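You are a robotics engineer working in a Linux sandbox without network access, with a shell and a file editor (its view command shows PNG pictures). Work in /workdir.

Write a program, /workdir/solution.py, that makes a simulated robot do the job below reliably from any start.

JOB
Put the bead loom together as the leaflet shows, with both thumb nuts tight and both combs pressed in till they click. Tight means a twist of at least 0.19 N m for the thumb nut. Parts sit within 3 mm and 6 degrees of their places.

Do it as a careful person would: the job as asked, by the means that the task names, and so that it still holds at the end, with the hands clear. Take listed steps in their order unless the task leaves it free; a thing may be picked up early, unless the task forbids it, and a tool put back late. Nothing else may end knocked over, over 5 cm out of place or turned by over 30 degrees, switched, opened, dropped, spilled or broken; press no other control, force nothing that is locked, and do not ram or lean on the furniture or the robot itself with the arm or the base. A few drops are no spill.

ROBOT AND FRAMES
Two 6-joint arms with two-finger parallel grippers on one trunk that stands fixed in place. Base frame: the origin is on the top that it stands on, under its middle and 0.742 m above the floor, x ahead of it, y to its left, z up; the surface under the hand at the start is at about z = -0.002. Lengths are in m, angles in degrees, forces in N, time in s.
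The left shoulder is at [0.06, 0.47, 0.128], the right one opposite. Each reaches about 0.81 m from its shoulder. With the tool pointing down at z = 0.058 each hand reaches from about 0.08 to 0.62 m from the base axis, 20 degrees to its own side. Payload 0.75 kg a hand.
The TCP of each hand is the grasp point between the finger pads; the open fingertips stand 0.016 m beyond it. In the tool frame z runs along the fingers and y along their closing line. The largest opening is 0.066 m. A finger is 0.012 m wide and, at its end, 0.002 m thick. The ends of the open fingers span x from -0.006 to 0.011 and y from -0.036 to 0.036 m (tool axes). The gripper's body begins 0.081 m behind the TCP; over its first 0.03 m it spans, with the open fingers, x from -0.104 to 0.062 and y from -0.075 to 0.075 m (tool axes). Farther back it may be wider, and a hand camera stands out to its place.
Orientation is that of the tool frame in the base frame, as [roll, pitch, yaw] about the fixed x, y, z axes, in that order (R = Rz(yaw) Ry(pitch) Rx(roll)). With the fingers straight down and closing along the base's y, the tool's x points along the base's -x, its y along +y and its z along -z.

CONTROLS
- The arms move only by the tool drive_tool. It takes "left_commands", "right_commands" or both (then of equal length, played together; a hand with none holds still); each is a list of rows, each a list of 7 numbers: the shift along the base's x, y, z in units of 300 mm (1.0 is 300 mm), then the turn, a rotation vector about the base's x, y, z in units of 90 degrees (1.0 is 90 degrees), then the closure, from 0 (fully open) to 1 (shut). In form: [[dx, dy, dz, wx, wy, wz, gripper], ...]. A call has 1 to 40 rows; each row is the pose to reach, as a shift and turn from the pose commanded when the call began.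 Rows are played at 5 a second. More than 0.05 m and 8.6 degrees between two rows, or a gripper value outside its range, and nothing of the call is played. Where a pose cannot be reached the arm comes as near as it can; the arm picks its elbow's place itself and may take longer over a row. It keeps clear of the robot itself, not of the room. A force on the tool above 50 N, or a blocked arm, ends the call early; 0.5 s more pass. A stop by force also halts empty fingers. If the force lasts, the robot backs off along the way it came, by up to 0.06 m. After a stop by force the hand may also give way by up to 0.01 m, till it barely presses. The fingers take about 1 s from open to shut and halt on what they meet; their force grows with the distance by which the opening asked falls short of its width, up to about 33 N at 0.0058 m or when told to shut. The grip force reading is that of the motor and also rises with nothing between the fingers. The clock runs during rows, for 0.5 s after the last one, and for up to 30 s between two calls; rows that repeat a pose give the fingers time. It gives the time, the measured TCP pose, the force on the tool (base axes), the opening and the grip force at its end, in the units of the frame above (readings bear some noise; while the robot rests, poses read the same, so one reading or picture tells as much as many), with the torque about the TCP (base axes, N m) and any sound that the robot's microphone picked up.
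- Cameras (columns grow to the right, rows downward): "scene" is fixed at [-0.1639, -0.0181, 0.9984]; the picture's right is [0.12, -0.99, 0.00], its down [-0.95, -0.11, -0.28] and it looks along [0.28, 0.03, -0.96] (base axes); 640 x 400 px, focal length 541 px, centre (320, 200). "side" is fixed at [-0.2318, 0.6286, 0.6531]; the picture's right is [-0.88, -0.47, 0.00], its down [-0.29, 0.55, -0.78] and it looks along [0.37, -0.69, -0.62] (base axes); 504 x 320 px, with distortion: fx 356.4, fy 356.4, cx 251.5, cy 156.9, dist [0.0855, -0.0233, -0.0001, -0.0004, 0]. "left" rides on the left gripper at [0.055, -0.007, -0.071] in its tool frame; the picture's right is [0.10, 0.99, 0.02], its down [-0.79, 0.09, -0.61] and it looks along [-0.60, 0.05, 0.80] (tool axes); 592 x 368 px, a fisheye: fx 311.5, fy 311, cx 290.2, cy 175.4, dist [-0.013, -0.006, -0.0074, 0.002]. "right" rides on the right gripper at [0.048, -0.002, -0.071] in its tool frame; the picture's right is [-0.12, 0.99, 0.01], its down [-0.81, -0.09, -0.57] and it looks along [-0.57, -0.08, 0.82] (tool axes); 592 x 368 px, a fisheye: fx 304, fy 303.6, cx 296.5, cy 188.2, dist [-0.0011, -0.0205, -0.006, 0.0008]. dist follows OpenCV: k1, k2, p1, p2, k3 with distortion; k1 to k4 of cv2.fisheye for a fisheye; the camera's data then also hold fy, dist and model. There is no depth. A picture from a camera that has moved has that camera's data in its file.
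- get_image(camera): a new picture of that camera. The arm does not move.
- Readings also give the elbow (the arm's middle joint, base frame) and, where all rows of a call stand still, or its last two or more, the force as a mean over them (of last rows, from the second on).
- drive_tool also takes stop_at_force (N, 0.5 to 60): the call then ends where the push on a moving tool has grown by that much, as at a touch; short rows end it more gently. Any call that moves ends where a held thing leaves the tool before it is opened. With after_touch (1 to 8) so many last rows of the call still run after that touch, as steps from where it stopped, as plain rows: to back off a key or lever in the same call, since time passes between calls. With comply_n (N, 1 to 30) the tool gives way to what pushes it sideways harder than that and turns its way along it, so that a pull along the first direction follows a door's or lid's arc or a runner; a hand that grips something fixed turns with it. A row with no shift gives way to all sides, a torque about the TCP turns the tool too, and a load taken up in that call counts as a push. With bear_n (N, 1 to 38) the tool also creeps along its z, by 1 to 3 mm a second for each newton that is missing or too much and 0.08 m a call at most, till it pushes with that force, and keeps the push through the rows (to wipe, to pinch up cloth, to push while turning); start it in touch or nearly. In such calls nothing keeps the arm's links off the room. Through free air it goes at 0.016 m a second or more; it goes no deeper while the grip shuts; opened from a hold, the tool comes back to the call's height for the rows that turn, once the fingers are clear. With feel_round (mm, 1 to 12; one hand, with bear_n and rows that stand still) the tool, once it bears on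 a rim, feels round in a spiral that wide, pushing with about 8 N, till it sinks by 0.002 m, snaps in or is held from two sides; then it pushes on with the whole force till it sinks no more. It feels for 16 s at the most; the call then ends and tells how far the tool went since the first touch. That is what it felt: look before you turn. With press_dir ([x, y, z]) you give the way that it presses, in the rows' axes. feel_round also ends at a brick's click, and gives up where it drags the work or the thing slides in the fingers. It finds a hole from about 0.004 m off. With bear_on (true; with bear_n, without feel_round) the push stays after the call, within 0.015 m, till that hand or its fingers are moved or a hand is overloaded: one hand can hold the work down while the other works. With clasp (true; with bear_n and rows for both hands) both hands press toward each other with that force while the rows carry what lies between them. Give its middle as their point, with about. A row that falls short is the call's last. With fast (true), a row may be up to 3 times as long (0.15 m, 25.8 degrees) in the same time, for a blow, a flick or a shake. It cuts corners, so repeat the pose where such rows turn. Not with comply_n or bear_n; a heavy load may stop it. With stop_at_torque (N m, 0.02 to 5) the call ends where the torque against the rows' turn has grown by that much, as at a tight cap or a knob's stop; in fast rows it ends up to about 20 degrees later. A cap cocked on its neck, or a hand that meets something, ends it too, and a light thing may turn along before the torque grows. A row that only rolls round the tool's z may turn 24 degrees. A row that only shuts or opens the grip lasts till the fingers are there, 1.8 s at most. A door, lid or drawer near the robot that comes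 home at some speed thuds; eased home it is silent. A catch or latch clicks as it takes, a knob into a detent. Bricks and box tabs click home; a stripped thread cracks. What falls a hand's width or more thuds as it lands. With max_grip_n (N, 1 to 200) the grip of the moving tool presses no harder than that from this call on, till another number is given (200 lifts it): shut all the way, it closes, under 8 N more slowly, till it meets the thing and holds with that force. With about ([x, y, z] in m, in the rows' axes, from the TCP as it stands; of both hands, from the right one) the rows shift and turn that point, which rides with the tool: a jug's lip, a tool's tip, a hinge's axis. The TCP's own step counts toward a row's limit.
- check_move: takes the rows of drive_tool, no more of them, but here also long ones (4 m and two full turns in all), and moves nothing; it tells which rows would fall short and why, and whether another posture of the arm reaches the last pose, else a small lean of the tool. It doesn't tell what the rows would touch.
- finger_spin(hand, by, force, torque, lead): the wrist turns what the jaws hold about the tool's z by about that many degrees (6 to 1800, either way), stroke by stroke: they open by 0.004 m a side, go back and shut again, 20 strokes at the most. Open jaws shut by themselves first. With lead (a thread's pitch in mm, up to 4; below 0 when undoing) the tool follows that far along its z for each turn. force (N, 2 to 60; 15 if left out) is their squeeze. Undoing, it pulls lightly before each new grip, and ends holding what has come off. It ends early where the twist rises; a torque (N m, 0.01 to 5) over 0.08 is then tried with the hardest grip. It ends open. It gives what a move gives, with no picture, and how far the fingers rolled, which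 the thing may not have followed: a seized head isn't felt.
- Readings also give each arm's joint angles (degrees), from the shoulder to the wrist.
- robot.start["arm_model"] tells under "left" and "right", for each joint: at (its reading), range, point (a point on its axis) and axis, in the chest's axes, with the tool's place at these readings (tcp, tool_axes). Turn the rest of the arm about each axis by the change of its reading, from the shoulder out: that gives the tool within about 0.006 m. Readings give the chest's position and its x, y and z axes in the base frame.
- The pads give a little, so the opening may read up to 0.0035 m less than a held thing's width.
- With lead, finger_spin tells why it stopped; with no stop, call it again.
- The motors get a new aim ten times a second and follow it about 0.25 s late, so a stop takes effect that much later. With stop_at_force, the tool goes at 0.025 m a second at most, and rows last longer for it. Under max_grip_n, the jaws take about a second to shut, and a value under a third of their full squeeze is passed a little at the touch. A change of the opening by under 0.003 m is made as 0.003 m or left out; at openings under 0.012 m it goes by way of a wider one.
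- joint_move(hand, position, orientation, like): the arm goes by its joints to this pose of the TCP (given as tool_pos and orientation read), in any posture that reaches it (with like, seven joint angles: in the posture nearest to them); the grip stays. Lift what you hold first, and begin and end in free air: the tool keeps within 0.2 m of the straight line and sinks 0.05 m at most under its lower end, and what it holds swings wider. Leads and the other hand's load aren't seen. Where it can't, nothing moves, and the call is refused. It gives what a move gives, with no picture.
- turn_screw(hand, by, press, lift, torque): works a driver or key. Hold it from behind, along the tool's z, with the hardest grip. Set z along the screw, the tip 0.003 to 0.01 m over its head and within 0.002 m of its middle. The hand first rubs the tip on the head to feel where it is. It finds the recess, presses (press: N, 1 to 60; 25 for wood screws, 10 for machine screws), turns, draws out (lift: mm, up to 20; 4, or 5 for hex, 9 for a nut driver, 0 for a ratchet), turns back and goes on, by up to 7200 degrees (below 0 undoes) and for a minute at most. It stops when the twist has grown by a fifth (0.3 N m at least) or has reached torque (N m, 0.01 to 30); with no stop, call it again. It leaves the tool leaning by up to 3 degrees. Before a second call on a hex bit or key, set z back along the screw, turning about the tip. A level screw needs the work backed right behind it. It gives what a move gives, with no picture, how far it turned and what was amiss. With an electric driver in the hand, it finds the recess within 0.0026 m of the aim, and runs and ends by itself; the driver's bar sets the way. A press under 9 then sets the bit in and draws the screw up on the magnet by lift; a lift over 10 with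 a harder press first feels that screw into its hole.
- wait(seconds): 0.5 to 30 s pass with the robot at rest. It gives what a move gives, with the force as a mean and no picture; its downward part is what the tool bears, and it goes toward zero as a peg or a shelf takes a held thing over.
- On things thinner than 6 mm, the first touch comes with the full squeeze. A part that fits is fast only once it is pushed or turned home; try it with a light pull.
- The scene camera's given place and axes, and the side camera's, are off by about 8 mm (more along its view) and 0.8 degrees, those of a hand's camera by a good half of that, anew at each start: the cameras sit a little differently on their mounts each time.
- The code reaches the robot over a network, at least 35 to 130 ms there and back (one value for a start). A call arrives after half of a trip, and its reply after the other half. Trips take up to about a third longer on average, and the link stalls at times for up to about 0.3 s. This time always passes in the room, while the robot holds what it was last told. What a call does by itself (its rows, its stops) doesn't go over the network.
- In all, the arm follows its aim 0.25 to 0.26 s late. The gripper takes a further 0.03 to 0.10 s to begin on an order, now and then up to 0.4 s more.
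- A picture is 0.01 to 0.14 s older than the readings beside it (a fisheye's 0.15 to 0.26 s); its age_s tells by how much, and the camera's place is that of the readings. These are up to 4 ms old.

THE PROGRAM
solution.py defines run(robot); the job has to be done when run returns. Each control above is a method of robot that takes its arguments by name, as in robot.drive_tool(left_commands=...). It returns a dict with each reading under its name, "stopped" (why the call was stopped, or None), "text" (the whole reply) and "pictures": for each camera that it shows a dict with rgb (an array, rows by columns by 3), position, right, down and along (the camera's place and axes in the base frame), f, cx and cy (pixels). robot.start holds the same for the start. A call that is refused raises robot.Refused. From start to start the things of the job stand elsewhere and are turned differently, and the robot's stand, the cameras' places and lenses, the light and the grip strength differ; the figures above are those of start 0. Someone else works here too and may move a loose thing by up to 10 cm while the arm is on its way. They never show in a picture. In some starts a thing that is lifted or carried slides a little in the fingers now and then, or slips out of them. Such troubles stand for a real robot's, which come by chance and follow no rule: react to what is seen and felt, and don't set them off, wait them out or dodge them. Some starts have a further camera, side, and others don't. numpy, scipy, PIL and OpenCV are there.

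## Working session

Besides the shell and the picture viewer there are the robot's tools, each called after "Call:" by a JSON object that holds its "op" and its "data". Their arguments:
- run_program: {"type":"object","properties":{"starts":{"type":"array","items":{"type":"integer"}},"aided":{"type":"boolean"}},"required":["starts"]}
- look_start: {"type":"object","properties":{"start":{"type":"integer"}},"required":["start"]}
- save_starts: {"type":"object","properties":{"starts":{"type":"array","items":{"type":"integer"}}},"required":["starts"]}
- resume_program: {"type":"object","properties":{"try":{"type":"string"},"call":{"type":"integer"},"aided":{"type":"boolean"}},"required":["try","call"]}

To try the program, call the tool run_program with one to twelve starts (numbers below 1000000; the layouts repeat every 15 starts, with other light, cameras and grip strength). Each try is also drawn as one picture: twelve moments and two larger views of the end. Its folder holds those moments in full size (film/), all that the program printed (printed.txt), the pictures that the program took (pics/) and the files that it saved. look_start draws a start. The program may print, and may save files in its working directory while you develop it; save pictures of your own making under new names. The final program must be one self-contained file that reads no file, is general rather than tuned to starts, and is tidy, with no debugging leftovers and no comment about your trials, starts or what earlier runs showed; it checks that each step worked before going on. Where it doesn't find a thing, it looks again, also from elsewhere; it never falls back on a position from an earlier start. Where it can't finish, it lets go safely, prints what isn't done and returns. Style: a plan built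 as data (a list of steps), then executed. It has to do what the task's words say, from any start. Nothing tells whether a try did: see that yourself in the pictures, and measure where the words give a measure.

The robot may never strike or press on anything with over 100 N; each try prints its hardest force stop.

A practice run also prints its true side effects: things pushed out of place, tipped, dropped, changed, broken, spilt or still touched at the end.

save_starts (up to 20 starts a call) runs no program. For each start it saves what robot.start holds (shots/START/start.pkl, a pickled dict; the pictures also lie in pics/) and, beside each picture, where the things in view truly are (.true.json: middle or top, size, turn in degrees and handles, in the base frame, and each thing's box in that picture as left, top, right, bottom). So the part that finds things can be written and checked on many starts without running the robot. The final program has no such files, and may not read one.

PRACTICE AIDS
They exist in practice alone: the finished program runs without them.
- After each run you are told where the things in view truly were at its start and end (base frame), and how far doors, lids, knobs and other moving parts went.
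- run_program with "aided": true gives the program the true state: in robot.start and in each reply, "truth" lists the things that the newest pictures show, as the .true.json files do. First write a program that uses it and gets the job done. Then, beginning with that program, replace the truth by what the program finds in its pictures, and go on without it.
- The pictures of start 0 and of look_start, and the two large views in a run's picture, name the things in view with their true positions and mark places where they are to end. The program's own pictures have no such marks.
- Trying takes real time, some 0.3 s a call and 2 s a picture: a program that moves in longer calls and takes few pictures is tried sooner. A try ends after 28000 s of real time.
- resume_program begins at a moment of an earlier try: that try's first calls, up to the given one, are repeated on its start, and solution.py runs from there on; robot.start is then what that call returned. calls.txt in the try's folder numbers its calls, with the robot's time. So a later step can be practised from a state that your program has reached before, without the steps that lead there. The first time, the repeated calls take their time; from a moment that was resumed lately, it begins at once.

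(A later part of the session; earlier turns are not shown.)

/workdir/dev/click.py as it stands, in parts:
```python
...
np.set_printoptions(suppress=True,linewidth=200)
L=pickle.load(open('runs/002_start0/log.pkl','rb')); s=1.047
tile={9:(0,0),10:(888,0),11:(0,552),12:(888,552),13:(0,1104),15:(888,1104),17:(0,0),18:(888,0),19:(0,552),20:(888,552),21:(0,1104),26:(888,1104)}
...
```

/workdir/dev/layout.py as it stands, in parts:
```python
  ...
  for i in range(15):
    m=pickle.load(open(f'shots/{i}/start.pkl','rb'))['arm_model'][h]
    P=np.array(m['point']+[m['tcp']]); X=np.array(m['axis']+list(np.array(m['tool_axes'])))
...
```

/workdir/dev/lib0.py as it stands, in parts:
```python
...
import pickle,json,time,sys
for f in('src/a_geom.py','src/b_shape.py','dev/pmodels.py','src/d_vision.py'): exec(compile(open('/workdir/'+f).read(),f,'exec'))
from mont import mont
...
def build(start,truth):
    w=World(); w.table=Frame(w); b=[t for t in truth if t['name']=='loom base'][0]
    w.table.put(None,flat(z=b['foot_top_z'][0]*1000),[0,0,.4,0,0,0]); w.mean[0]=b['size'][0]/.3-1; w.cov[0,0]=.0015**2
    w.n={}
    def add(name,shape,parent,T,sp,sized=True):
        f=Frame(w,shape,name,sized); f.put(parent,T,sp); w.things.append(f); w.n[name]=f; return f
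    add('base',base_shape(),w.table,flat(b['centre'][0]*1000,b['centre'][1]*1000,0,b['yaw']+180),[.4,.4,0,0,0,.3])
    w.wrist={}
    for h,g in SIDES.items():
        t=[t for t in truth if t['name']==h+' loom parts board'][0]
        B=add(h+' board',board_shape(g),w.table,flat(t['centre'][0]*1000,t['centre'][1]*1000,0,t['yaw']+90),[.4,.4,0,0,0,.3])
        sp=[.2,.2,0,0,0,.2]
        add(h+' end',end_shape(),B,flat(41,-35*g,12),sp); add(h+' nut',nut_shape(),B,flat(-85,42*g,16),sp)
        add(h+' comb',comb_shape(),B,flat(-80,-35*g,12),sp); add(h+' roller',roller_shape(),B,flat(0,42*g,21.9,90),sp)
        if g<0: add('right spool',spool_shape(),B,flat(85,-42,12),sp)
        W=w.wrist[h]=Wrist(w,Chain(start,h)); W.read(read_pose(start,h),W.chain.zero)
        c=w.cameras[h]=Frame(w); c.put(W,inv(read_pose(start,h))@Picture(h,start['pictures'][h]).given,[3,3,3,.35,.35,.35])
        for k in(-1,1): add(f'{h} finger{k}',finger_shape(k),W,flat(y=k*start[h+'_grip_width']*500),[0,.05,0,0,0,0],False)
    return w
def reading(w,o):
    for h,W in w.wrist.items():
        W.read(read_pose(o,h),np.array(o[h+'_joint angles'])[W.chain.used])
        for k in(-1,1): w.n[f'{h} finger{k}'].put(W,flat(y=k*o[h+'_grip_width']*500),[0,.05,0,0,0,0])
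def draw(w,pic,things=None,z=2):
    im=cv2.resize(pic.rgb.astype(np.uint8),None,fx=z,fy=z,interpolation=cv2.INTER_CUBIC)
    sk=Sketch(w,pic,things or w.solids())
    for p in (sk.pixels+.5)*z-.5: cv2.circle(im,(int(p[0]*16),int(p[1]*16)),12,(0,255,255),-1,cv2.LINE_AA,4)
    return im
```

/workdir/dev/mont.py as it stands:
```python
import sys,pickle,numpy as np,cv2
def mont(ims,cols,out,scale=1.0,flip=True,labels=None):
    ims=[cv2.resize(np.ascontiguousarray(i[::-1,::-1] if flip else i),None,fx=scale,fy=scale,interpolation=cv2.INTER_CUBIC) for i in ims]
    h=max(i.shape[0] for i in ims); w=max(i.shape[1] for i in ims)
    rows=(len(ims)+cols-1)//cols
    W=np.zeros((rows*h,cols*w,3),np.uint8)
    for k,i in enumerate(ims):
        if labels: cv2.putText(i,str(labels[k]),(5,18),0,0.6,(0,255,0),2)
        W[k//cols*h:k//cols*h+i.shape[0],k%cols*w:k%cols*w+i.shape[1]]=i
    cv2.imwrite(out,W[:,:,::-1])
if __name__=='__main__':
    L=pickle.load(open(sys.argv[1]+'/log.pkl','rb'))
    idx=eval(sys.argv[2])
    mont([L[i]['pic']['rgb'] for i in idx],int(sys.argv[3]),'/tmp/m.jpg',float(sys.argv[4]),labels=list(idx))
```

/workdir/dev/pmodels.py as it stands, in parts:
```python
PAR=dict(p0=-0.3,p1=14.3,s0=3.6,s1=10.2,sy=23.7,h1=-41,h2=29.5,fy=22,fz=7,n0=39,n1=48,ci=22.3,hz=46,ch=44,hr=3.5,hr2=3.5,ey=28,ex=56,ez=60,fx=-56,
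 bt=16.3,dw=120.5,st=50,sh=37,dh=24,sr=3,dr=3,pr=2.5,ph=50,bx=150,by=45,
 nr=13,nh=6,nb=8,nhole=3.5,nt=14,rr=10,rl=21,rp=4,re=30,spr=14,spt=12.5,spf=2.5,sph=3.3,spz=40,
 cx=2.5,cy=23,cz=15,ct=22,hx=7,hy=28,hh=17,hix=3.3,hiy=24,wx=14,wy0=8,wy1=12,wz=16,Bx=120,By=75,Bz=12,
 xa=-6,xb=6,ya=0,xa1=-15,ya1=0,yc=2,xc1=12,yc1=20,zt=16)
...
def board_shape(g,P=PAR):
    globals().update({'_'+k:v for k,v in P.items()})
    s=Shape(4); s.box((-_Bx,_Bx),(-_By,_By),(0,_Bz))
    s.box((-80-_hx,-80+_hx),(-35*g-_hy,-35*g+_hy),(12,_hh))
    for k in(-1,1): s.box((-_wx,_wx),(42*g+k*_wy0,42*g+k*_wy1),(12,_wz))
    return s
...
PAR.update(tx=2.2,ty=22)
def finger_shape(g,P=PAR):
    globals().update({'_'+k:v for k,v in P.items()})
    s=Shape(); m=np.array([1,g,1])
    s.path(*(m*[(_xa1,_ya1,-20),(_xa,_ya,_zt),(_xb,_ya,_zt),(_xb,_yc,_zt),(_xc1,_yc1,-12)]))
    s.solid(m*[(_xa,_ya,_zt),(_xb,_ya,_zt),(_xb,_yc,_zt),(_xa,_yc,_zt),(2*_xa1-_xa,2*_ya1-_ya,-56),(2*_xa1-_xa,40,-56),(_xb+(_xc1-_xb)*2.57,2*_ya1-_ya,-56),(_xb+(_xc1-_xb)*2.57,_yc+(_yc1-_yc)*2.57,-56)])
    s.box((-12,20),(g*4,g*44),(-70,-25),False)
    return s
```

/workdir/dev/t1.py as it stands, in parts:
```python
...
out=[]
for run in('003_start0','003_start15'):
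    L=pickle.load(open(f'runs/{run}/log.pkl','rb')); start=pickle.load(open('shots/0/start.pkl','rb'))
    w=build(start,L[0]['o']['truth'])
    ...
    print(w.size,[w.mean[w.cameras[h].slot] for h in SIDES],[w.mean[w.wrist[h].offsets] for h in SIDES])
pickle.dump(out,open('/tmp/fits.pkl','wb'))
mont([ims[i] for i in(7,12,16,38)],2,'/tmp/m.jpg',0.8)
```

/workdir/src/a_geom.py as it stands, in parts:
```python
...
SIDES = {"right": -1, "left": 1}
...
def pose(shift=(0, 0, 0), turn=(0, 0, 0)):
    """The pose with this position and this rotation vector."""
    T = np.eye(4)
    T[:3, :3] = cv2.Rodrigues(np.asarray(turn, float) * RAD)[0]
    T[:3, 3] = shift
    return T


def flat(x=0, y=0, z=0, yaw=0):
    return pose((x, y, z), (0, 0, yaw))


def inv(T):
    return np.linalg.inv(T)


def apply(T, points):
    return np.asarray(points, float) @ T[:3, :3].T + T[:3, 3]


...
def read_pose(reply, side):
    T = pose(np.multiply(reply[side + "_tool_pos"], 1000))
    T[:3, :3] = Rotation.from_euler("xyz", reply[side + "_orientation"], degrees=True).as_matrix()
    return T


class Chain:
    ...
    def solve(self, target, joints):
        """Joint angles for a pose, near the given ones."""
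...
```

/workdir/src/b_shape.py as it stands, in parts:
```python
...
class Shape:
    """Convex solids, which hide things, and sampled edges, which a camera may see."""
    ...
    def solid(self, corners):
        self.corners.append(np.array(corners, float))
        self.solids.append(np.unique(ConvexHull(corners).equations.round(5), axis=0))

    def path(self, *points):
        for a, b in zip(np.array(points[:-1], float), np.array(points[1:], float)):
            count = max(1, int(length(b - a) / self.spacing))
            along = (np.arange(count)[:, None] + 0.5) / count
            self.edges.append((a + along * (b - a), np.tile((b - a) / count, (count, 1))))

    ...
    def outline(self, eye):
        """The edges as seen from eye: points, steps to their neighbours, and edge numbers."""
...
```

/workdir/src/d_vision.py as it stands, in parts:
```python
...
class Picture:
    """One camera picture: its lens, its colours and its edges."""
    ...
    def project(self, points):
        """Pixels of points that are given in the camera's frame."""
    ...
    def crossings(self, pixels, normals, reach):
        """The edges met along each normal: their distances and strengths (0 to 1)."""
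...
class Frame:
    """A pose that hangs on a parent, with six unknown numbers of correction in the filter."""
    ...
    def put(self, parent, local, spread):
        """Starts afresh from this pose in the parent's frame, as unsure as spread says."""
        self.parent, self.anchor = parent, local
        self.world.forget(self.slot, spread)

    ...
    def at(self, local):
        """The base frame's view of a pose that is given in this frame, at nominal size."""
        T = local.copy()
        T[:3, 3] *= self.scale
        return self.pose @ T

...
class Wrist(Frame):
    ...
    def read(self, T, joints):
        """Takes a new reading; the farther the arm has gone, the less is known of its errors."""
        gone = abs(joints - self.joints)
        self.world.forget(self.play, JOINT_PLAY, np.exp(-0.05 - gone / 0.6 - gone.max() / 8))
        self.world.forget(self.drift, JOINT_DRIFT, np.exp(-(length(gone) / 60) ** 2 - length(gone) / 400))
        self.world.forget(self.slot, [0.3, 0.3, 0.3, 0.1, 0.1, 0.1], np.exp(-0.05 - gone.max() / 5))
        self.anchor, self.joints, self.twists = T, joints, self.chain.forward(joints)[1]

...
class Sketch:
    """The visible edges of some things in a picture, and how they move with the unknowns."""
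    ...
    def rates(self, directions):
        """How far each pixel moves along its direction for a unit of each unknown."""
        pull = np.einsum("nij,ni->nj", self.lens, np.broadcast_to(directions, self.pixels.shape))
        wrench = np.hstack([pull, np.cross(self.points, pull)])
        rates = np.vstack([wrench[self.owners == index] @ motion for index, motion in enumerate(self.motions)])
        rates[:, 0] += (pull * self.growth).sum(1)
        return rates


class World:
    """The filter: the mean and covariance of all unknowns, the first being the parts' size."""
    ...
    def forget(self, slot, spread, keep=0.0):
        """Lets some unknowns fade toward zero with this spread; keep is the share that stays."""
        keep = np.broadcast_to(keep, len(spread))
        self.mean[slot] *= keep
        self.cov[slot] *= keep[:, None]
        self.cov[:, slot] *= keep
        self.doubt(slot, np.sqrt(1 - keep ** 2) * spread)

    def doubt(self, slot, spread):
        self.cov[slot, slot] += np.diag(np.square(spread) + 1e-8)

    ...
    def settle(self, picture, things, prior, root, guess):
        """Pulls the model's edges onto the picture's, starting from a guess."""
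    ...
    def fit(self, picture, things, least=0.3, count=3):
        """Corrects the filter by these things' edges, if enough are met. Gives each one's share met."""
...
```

View /tmp/m.jpg

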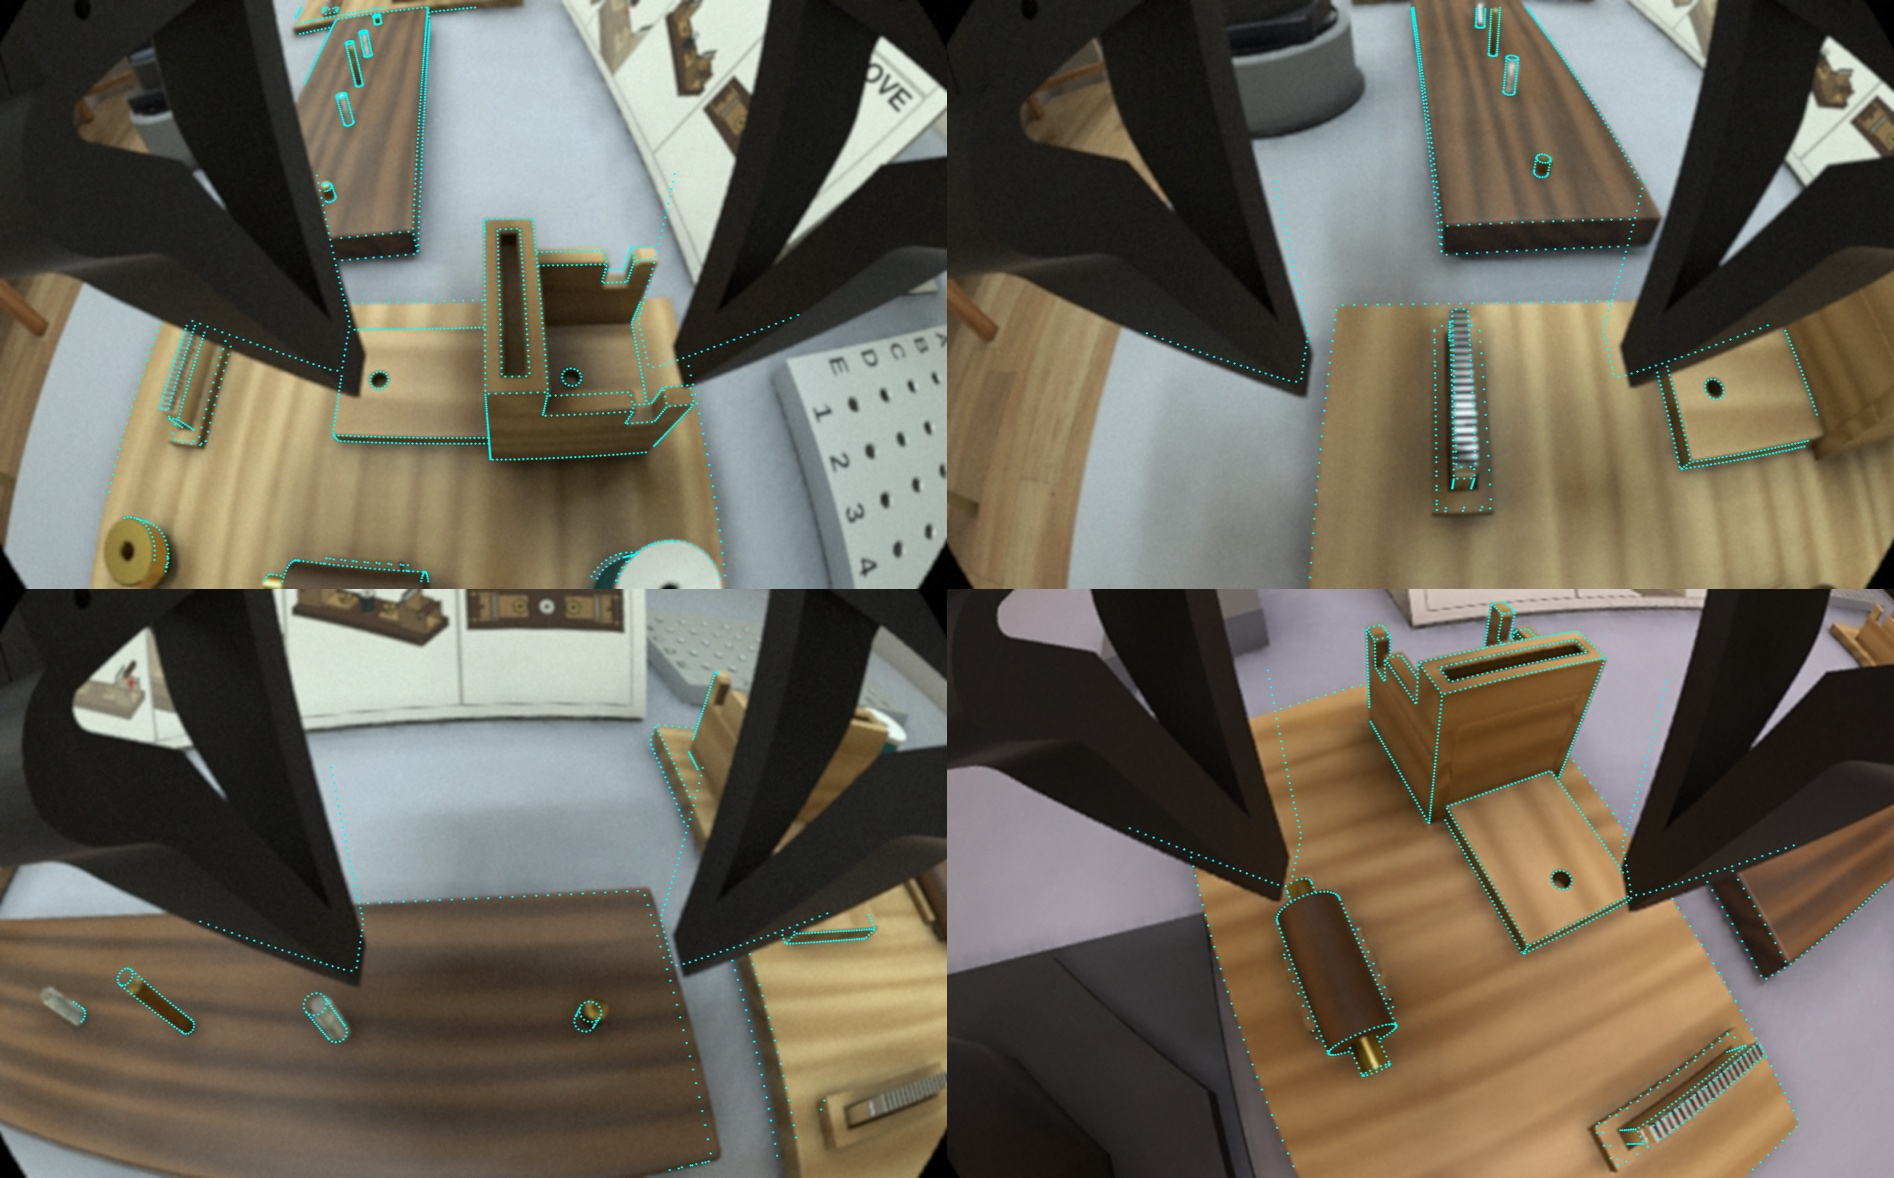

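```bash
cd /workdir; cat > dev/fing.py <<'E'
from lib0 import *
from scipy.optimize import least_squares
from scipy import ndimage as ndi
data=[]
for i in range(1,15):
    s=pickle.load(open(f'shots/{i}/start.pkl','rb'))
    for h in SIDES: data.append(((i,h),s,s['pictures'][h]))
for run in('003_start0','003_start15'):
    for l in pickle.load(open(f'runs/{run}/log.pkl','rb')):
        if l['tag']=='finger': data.append(((run,l['cam']),l['read'],l['pic']))
keys=['xa','xb','ya','xa1','ya1','yc','xc1','yc1','zt']
PAR.update(xa=-4,xb=8,xa1=-12,ya1=3,xc1=14,yc1=16)
W={};pics=[]
for k,o,p in data:
    h=k[1]; pic=Picture(h,p); pics.append(pic)
    if k not in W:
        w=W[k]=World(); w.t=Frame(w); c=w.cameras[h]=Frame(w); c.put(w.t,inv(read_pose(o,h))@pic.given,[3,3,3,.35,.35,.35])
        w.things=[Frame(w,finger_shape(g)) for g in(-1,1)]
def setw(w,o,h):
    for g,f in zip((-1,1),w.things): f.shape=finger_shape(g); f.put(w.t,flat(y=g*o[h+'_grip_width']*500),np.zeros(6))
sp=np.array([2.5,2.5,2.5,.3,.3,.3])
for it in range(7):
    H=np.eye(len(keys))*1e-2; b=np.zeros(len(keys)); acc={}; ms=[]
    for (k,o,p),pic in zip(data,pics):
        w=W[k]; h=k[1]; setw(w,o,h); c=w.cameras[h]
        if k not in acc:
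            w.forget(c.slot,sp); ms.append(w.fit(pic,w.things,0.05)[0]); pic.maps={}; acc[k]=[]
        sk=Sketch(w,pic,w.things); off,st=pic.crossings(sk.pixels,sk.normals,8); wd=max(.8,4-it)
        od=st*np.exp(-.5*(off/wd)**2); goal=(od*off).sum(1)/(od.sum(1)+1e-9); wt=od.sum(1)/(od.sum(1)+.25)*sk.weights*.5
        pull=np.einsum('nij,ni->nj',sk.lens,sk.normals); J=np.zeros((len(goal),len(keys)))
        for j,key in enumerate(keys):
            for n,g in enumerate((-1,1)):
                d=(finger_shape(g,{**PAR,key:PAR[key]+1e-6}).outline(0)[0]-finger_shape(g,{**PAR,key:PAR[key]+2e-6}).outline(0)[0])/-1e-6
                m=sk.owners==n; J[m,j]=(pull[m]*d[sk.index[m]]).sum(1)
        acc[k].append(np.c_[J,sk.rates(sk.normals)[:,c.slot],goal]*np.sqrt(wt)[:,None])
    for k,A in acc.items():
        w=W[k]; x=w.mean[w.cameras[k[1]].slot]; n=len(keys)
        A=np.vstack(A+[np.c_[np.zeros((6,n)),np.diag(1/sp),-x/sp]]); Q=np.linalg.qr(A[:,n:-1])[0]; A=A-Q@(Q.T@A)
        H+=A[:,:n].T@A[:,:n]; b+=A[:,:n].T@A[:,-1]
    d=np.linalg.solve(H,b)
    for key,v in zip(keys,d): PAR[key]+=v
    print({k:round(float(PAR[k]),2) for k in keys},np.round([np.mean(ms),np.min(ms)],2))
print(np.sqrt(np.diag(np.linalg.inv(H))))
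X=np.array([w.mean[w.cameras[k[1]].slot] for k,w in W.items()]); print(X.mean(0),X.std(0),abs(X).max(0))
ims=[]
for i in(0,5,28,30,32,36):
    k,o,p=data[i]; setw(W[k],o,k[1]); ims.append(draw(W[k],pics[i]))
mont(ims,3,'/tmp/m.jpg',0.55)
E
python3 dev/fing.py
```

```text
Traceback (most recent call last):
  File "/workdir/dev/fing.py", line 34, in <module>
    m=sk.owners==n; J[m,j]=(pull[m]*d[sk.index[m]]).sum(1)
                                    ~^^^^^^^^^^^^^
IndexError: index 53 is out of bounds for axis 0 with size 53
```

View /tmp/m.jpg

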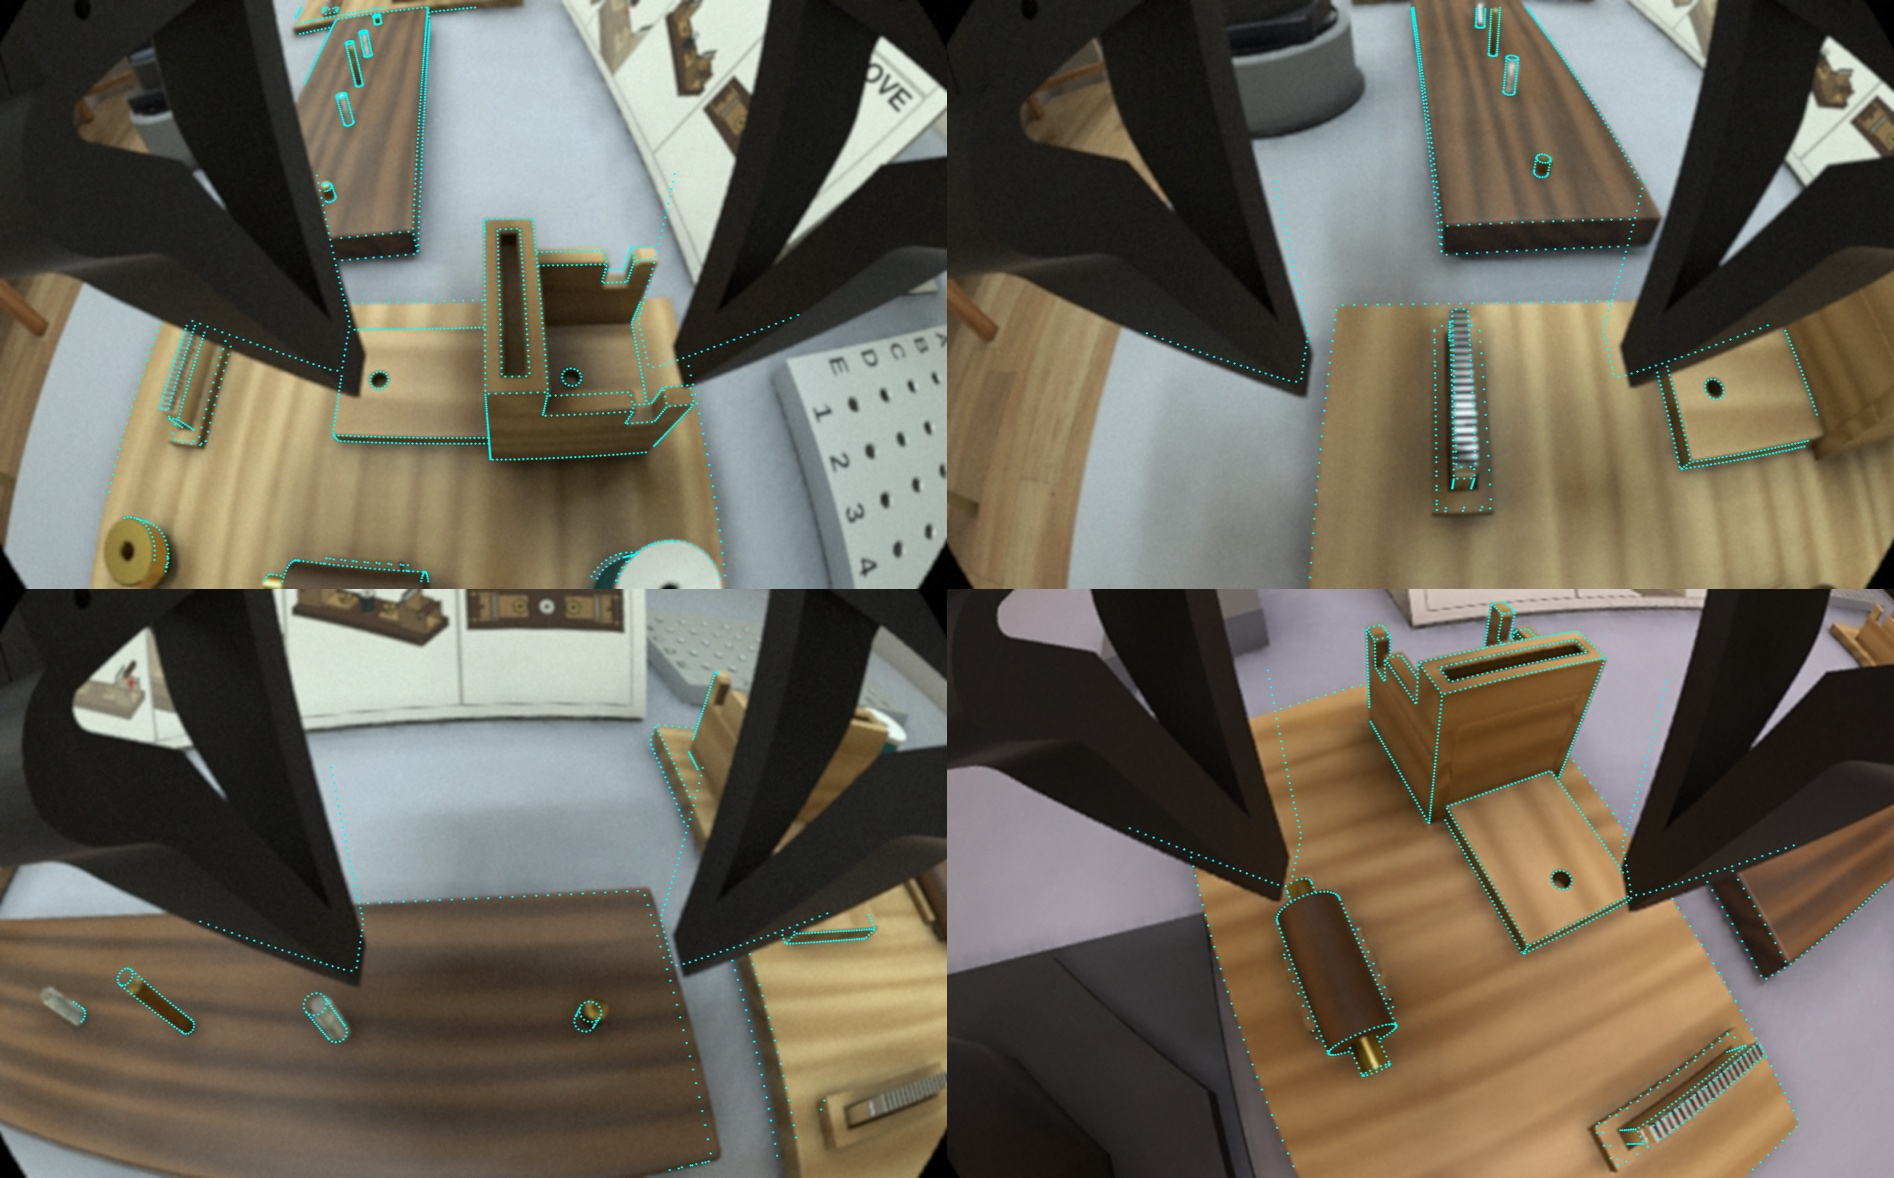

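```bash
cd /workdir; sed -i 's/^W={};pics=\[\]/W={};pics=[]\nfor k in PAR: PAR[k]+=np.random.rand()*1e-2/' dev/fing.py; python3 dev/fing.py && echo OK
```

```text
{'xa': -1.33, 'xb': 9.81, 'ya': 0.05, 'xa1': -11.97, 'ya1': 3.17, 'yc': 1.2, 'xc1': 15.72, 'yc1': 13.34, 'zt': 16.07} [0.5  0.42]
{'xa': -0.26, 'xb': 10.17, 'ya': -0.01, 'xa1': -12.04, 'ya1': 3.21, 'yc': 1.07, 'xc1': 16.05, 'yc1': 12.22, 'zt': 15.41} [0.72 0.6 ]
{'xa': 0.16, 'xb': 10.29, 'ya': -0.07, 'xa1': -12.11, 'ya1': 3.27, 'yc': 1.04, 'xc1': 16.09, 'yc1': 12.06, 'zt': 15.18} [0.81 0.55]
{'xa': 0.25, 'xb': 10.29, 'ya': -0.04, 'xa1': -12.45, 'ya1': 3.48, 'yc': 1.14, 'xc1': 16.06, 'yc1': 12.1, 'zt': 15.09} [0.83 0.58]
{'xa': 0.35, 'xb': 10.35, 'ya': -0.01, 'xa1': -12.24, 'ya1': 3.47, 'yc': 1.25, 'xc1': 16.08, 'yc1': 12.01, 'zt': 14.84} [0.83 0.61]
{'xa': 0.44, 'xb': 10.43, 'ya': -0.0, 'xa1': -12.03, 'ya1': 3.44, 'yc': 1.32, 'xc1': 16.12, 'yc1': 11.92, 'zt': 14.57} [0.84 0.68]
{'xa': 0.43, 'xb': 10.42, 'ya': 0.0, 'xa1': -12.03, 'ya1': 3.44, 'yc': 1.35, 'xc1': 16.11, 'yc1': 11.96, 'zt': 14.58} [0.83 0.68]
[0.46 0.45 0.04 0.48 0.07 0.14 0.46 0.29 0.46]
[ 0.01 -0.35  0.02 -0.09 -0.02  0.04] [2.76 2.81 4.79 0.21 0.19 0.37] [ 5.4   6.19 11.33  0.47  0.35  0.81]
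OK
```

View /tmp/m.jpg

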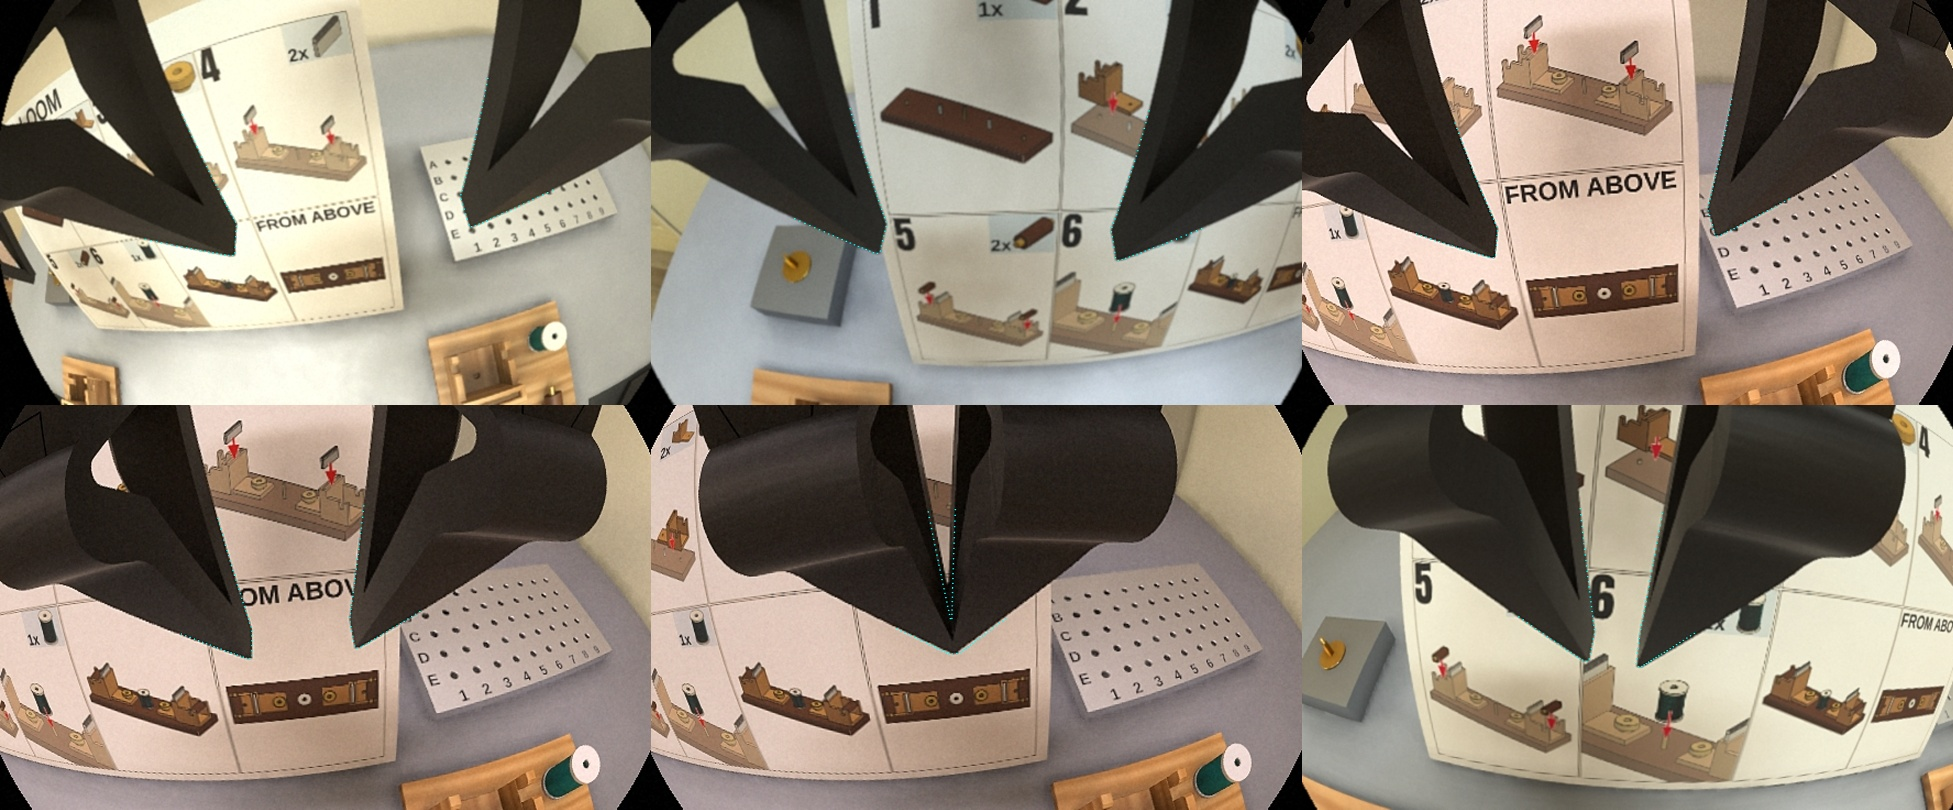

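```bash
cd /workdir; python3 - <<'E'
s=open('dev/pmodels.py').read()
i=s.index('def finger_shape')
s=s[:i]+'''def finger_shape(g,P=None):
    s=Shape(); m=np.array([1,g,1])
    s.path(*(m*[(-12.3,3.44,-18.6),(0.2,0,16),(10.2,0,16),(10.2,1.35,16),(15.8,12,-10.6)]))
    s.solid(m*[(0.2,0,16),(10.2,0,16),(10.2,1.35,16),(0.2,1.35,16),(-25,7,-54),(-25,29,-54),(25,7,-54),(25,29.4,-54)])
    s.solid(m*[(x,y,z) for x in(-5,24) for y,z in((6,-36),(30,-36),(42,-48),(42,-70),(6,-70))])
    return s
'''
open('dev/pmodels.py','w').write(s)
E
sed -i 's/\[3,3,3,.35,.35,.35\]/[3,3,5,.3,.3,.35]/' dev/lib0.py
cat > dev/ba.py <<'E'
from lib0 import *
import copy
if os.path.exists('dev/par.json'): PAR.update(json.load(open('dev/par.json')))
for k in PAR: PAR[k]+=np.random.rand()*1e-3
MK={'base':base_shape,'end':end_shape,'nut':nut_shape,'comb':comb_shape,'roller':roller_shape,'spool':spool_shape}
def mk(name,P):
    k=name.split()[-1]
    return board_shape(SIDES[name.split()[0]],P) if k=='board' else MK[k](P)
keys=[k for k in PAR if k not in('xa','xb','ya','xa1','ya1','yc','xc1','yc1','zt','hix','hiy')]
known=dict(Bx=120,By=75,bx=150,by=45,ez=60,ex=56,fx=-56,ey=28,Bz=12,ph=50,spz=40,nt=14,ct=22,re=30)
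shots=[]
for run in('003_start0','003_start15','002_start0'):
    L=pickle.load(open(f'runs/{run}/log.pkl','rb')); start=pickle.load(open('shots/0/start.pkl','rb'))
    w=build(start,L[0]['o']['truth'])
    for h in SIDES:
        l=[l for l in L if l['cam']==h][0]; w.cameras[h].put(w.wrist[h],inv(read_pose(l['read'],h))@Picture(h,l['pic']).given,[3,3,5,.3,.3,.35])
    for i,l in enumerate(L):
        h=l['cam']
        if h=='scene': continue
        reading(w,l['read']); pic=Picture(h,l['pic'])
        if l['tag']=='finger' or (run[2]=='2' and i in(1,9)): w.fit(pic,[w.n[f'{h} finger{k}'] for k in(-1,1)])
        if l['tag']!='part': continue
        th=[f for f in w.things if f.sized and (f.name.startswith(h) or f.name=='base')]
        m=w.fit(pic,th)[0]; shots.append([run,i,copy.deepcopy(w),l,[f.name for f in th]])
n=len(keys)
for it in range(5):
    H=np.eye(n+3)*.5; b=np.zeros(n+3); ms=[]
    for k,v in known.items(): j=keys.index(k); H[j,j]+=30; b[j]+=30*(v-PAR[k])
    names={x for s in shots for x in s[4]}
    S0={x:mk(x,PAR) for x in names}; S1={}
    for x in names:
        p0=S0[x].outline(np.ones(3)*99)[0]
        for j,k in enumerate(keys):
            s=mk(x,{**PAR,k:PAR[k]+1e-6})
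            if abs(s.outline(np.ones(3)*99)[0]-p0).max()>1e-9: S1[x,j]=s
    for run,i,w,l,nm in shots:
        h=l['cam']; pic=Picture(h,l['pic']); th=[w.n[x] for x in nm]
        for f in th: f.shape=S0[f.name]
        w.cov*=0; w.doubt(w.wrist[h].slot,[2,2,2,1,1,1]); w.doubt(w.n['base'].slot,[1,1,0,0,0,.5])
        for f in th[2:]: w.doubt(f.slot,[.1,.1,0,0,0,.1])
        root=np.sqrt(w.cov); m=w.settle(pic,th,w.mean.copy(),root,np.zeros(len(w.mean))); ms.append(m[0])
        sk,goal,trust,wt=w.last
        pull=np.einsum('nij,ni->nj',sk.lens,sk.normals); J=np.zeros((len(goal),n+3)); eye=w.cameras[h].pose[:3,3]
        J[:,n:n+2]=sk.normals; J[:,n+2]=(sk.normals*(sk.pixels-pic.centre)).sum(1)/300
        for o,f in enumerate(th):
            T=f.pose; e=apply(inv(T),eye)/f.scale; p0=f.shape.outline(e)[0]; mm=sk.owners==o
            for j in range(n):
                if (f.name,j) in S1: J[mm,j]=(pull[mm]*(((S1[f.name,j].outline(e)[0]-p0)*1e6*f.scale)@T[:3,:3].T)[sk.index[mm]]).sum(1)
        R=(sk.rates(sk.normals)@root)[:,np.diag(root)>.01]; k=R.shape[1]
        A=np.vstack([np.c_[J,R,goal]*np.sqrt(wt)[:,None],np.c_[np.zeros((k,n+3)),np.eye(k)*.3,np.zeros(k)]]); Q=np.linalg.qr(A[:,n+3:-1])[0]; A=A-Q@(Q.T@A)
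        H+=A[:,:n+3].T@A[:,:n+3]; b+=A[:,:n+3].T@A[:,-1]
    print('intr',np.linalg.solve(H,b)[n:],np.round([np.mean(ms),np.min(ms)],2)); d=np.linalg.solve(H[:n,:n],b[:n])
    for key,v in zip(keys,d): PAR[key]+=1.3*v
sd=np.sqrt(np.diag(np.linalg.inv(H[:n,:n])))
print(' '.join(f'{k}={PAR[k]:.2f}' for k,s in zip(keys,sd))); json.dump(PAR,open('dev/par.json','w'))
pickle.dump([(run,i,l['cam'],w.wrist[l['cam']].pose,w.wrist[l['cam']].anchor,w.wrist[l['cam']].joints,w.n['base'].pose) for run,i,w,l,nm in shots],open('/tmp/fits.pkl','wb'))
ims=[]
for run,i,name,c in(('003_start0',7,'right end',(35,0,40)),('002_start0',13,'right end',(35,20,40)),('003_start0',22,'base',(-25,0,30)),('003_start0',22,'base',(-125,0,20)),('002_start0',21,'right comb',(0,0,10)),('002_start0',19,'right nut',(0,0,10)),('002_start0',18,'right roller',(0,0,0)),('002_start0',17,'right spool',(0,0,20))):
    _,_,w,l,nm=[s for s in shots if s[0]==run and s[1]==i][0]; pic=Picture(l['cam'],l['pic']); im=draw(w,pic,z=3)
    p=pic.project(apply(inv(w.cameras[l['cam']].pose),w.n[name].at(pose(c))[None,:3,3]))[0]*3
    ims.append(cv2.getRectSubPix(im,(460,400),tuple(map(float,p.round()))))
mont(ims,4,'/tmp/m.jpg',1)
E
time python3 dev/ba.py
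```

```text
intr [ 0.64  0.07 -0.02] [0.58 0.43]
intr [ 0.46 -0.   -0.1 ] [0.67 0.5 ]
intr [ 0.61 -0.08 -0.13] [0.7  0.53]
intr [ 0.49 -0.2  -0.13] [0.71 0.53]
intr [ 0.51 -0.26 -0.1 ] [0.72 0.52]
p0=-0.60 p1=14.53 s0=3.37 s1=9.41 sy=24.08 h1=-40.86 h2=29.26 fy=21.90 fz=7.60 n0=39.51 n1=48.33 ci=22.10 hz=45.61 ch=45.74 hr=3.22 hr2=3.53 ey=27.98 ex=56.27 ez=60.11 fx=-55.86 bt=17.44 dw=122.21 st=51.11 sh=35.43 dh=24.46 sr=2.98 dr=2.80 pr=2.39 ph=49.47 bx=152.11 by=45.27 nr=12.43 nh=4.96 nb=7.55 nhole=3.61 nt=14.01 rr=9.89 rl=21.28 rp=3.86 re=30.12 spr=14.06 spt=12.73 spf=2.90 sph=2.81 spz=39.78 cx=2.32 cy=23.09 cz=16.59 ct=21.78 hx=7.99 hy=29.30 hh=17.46 wx=13.64 wy0=8.88 wy1=12.98 wz=16.46 Bx=119.99 By=74.95 Bz=11.85 nz=33.44 tx=2.59 ty=22.20
real	1m27.162s
user	1m25.517s
sys	0m1.487s
```

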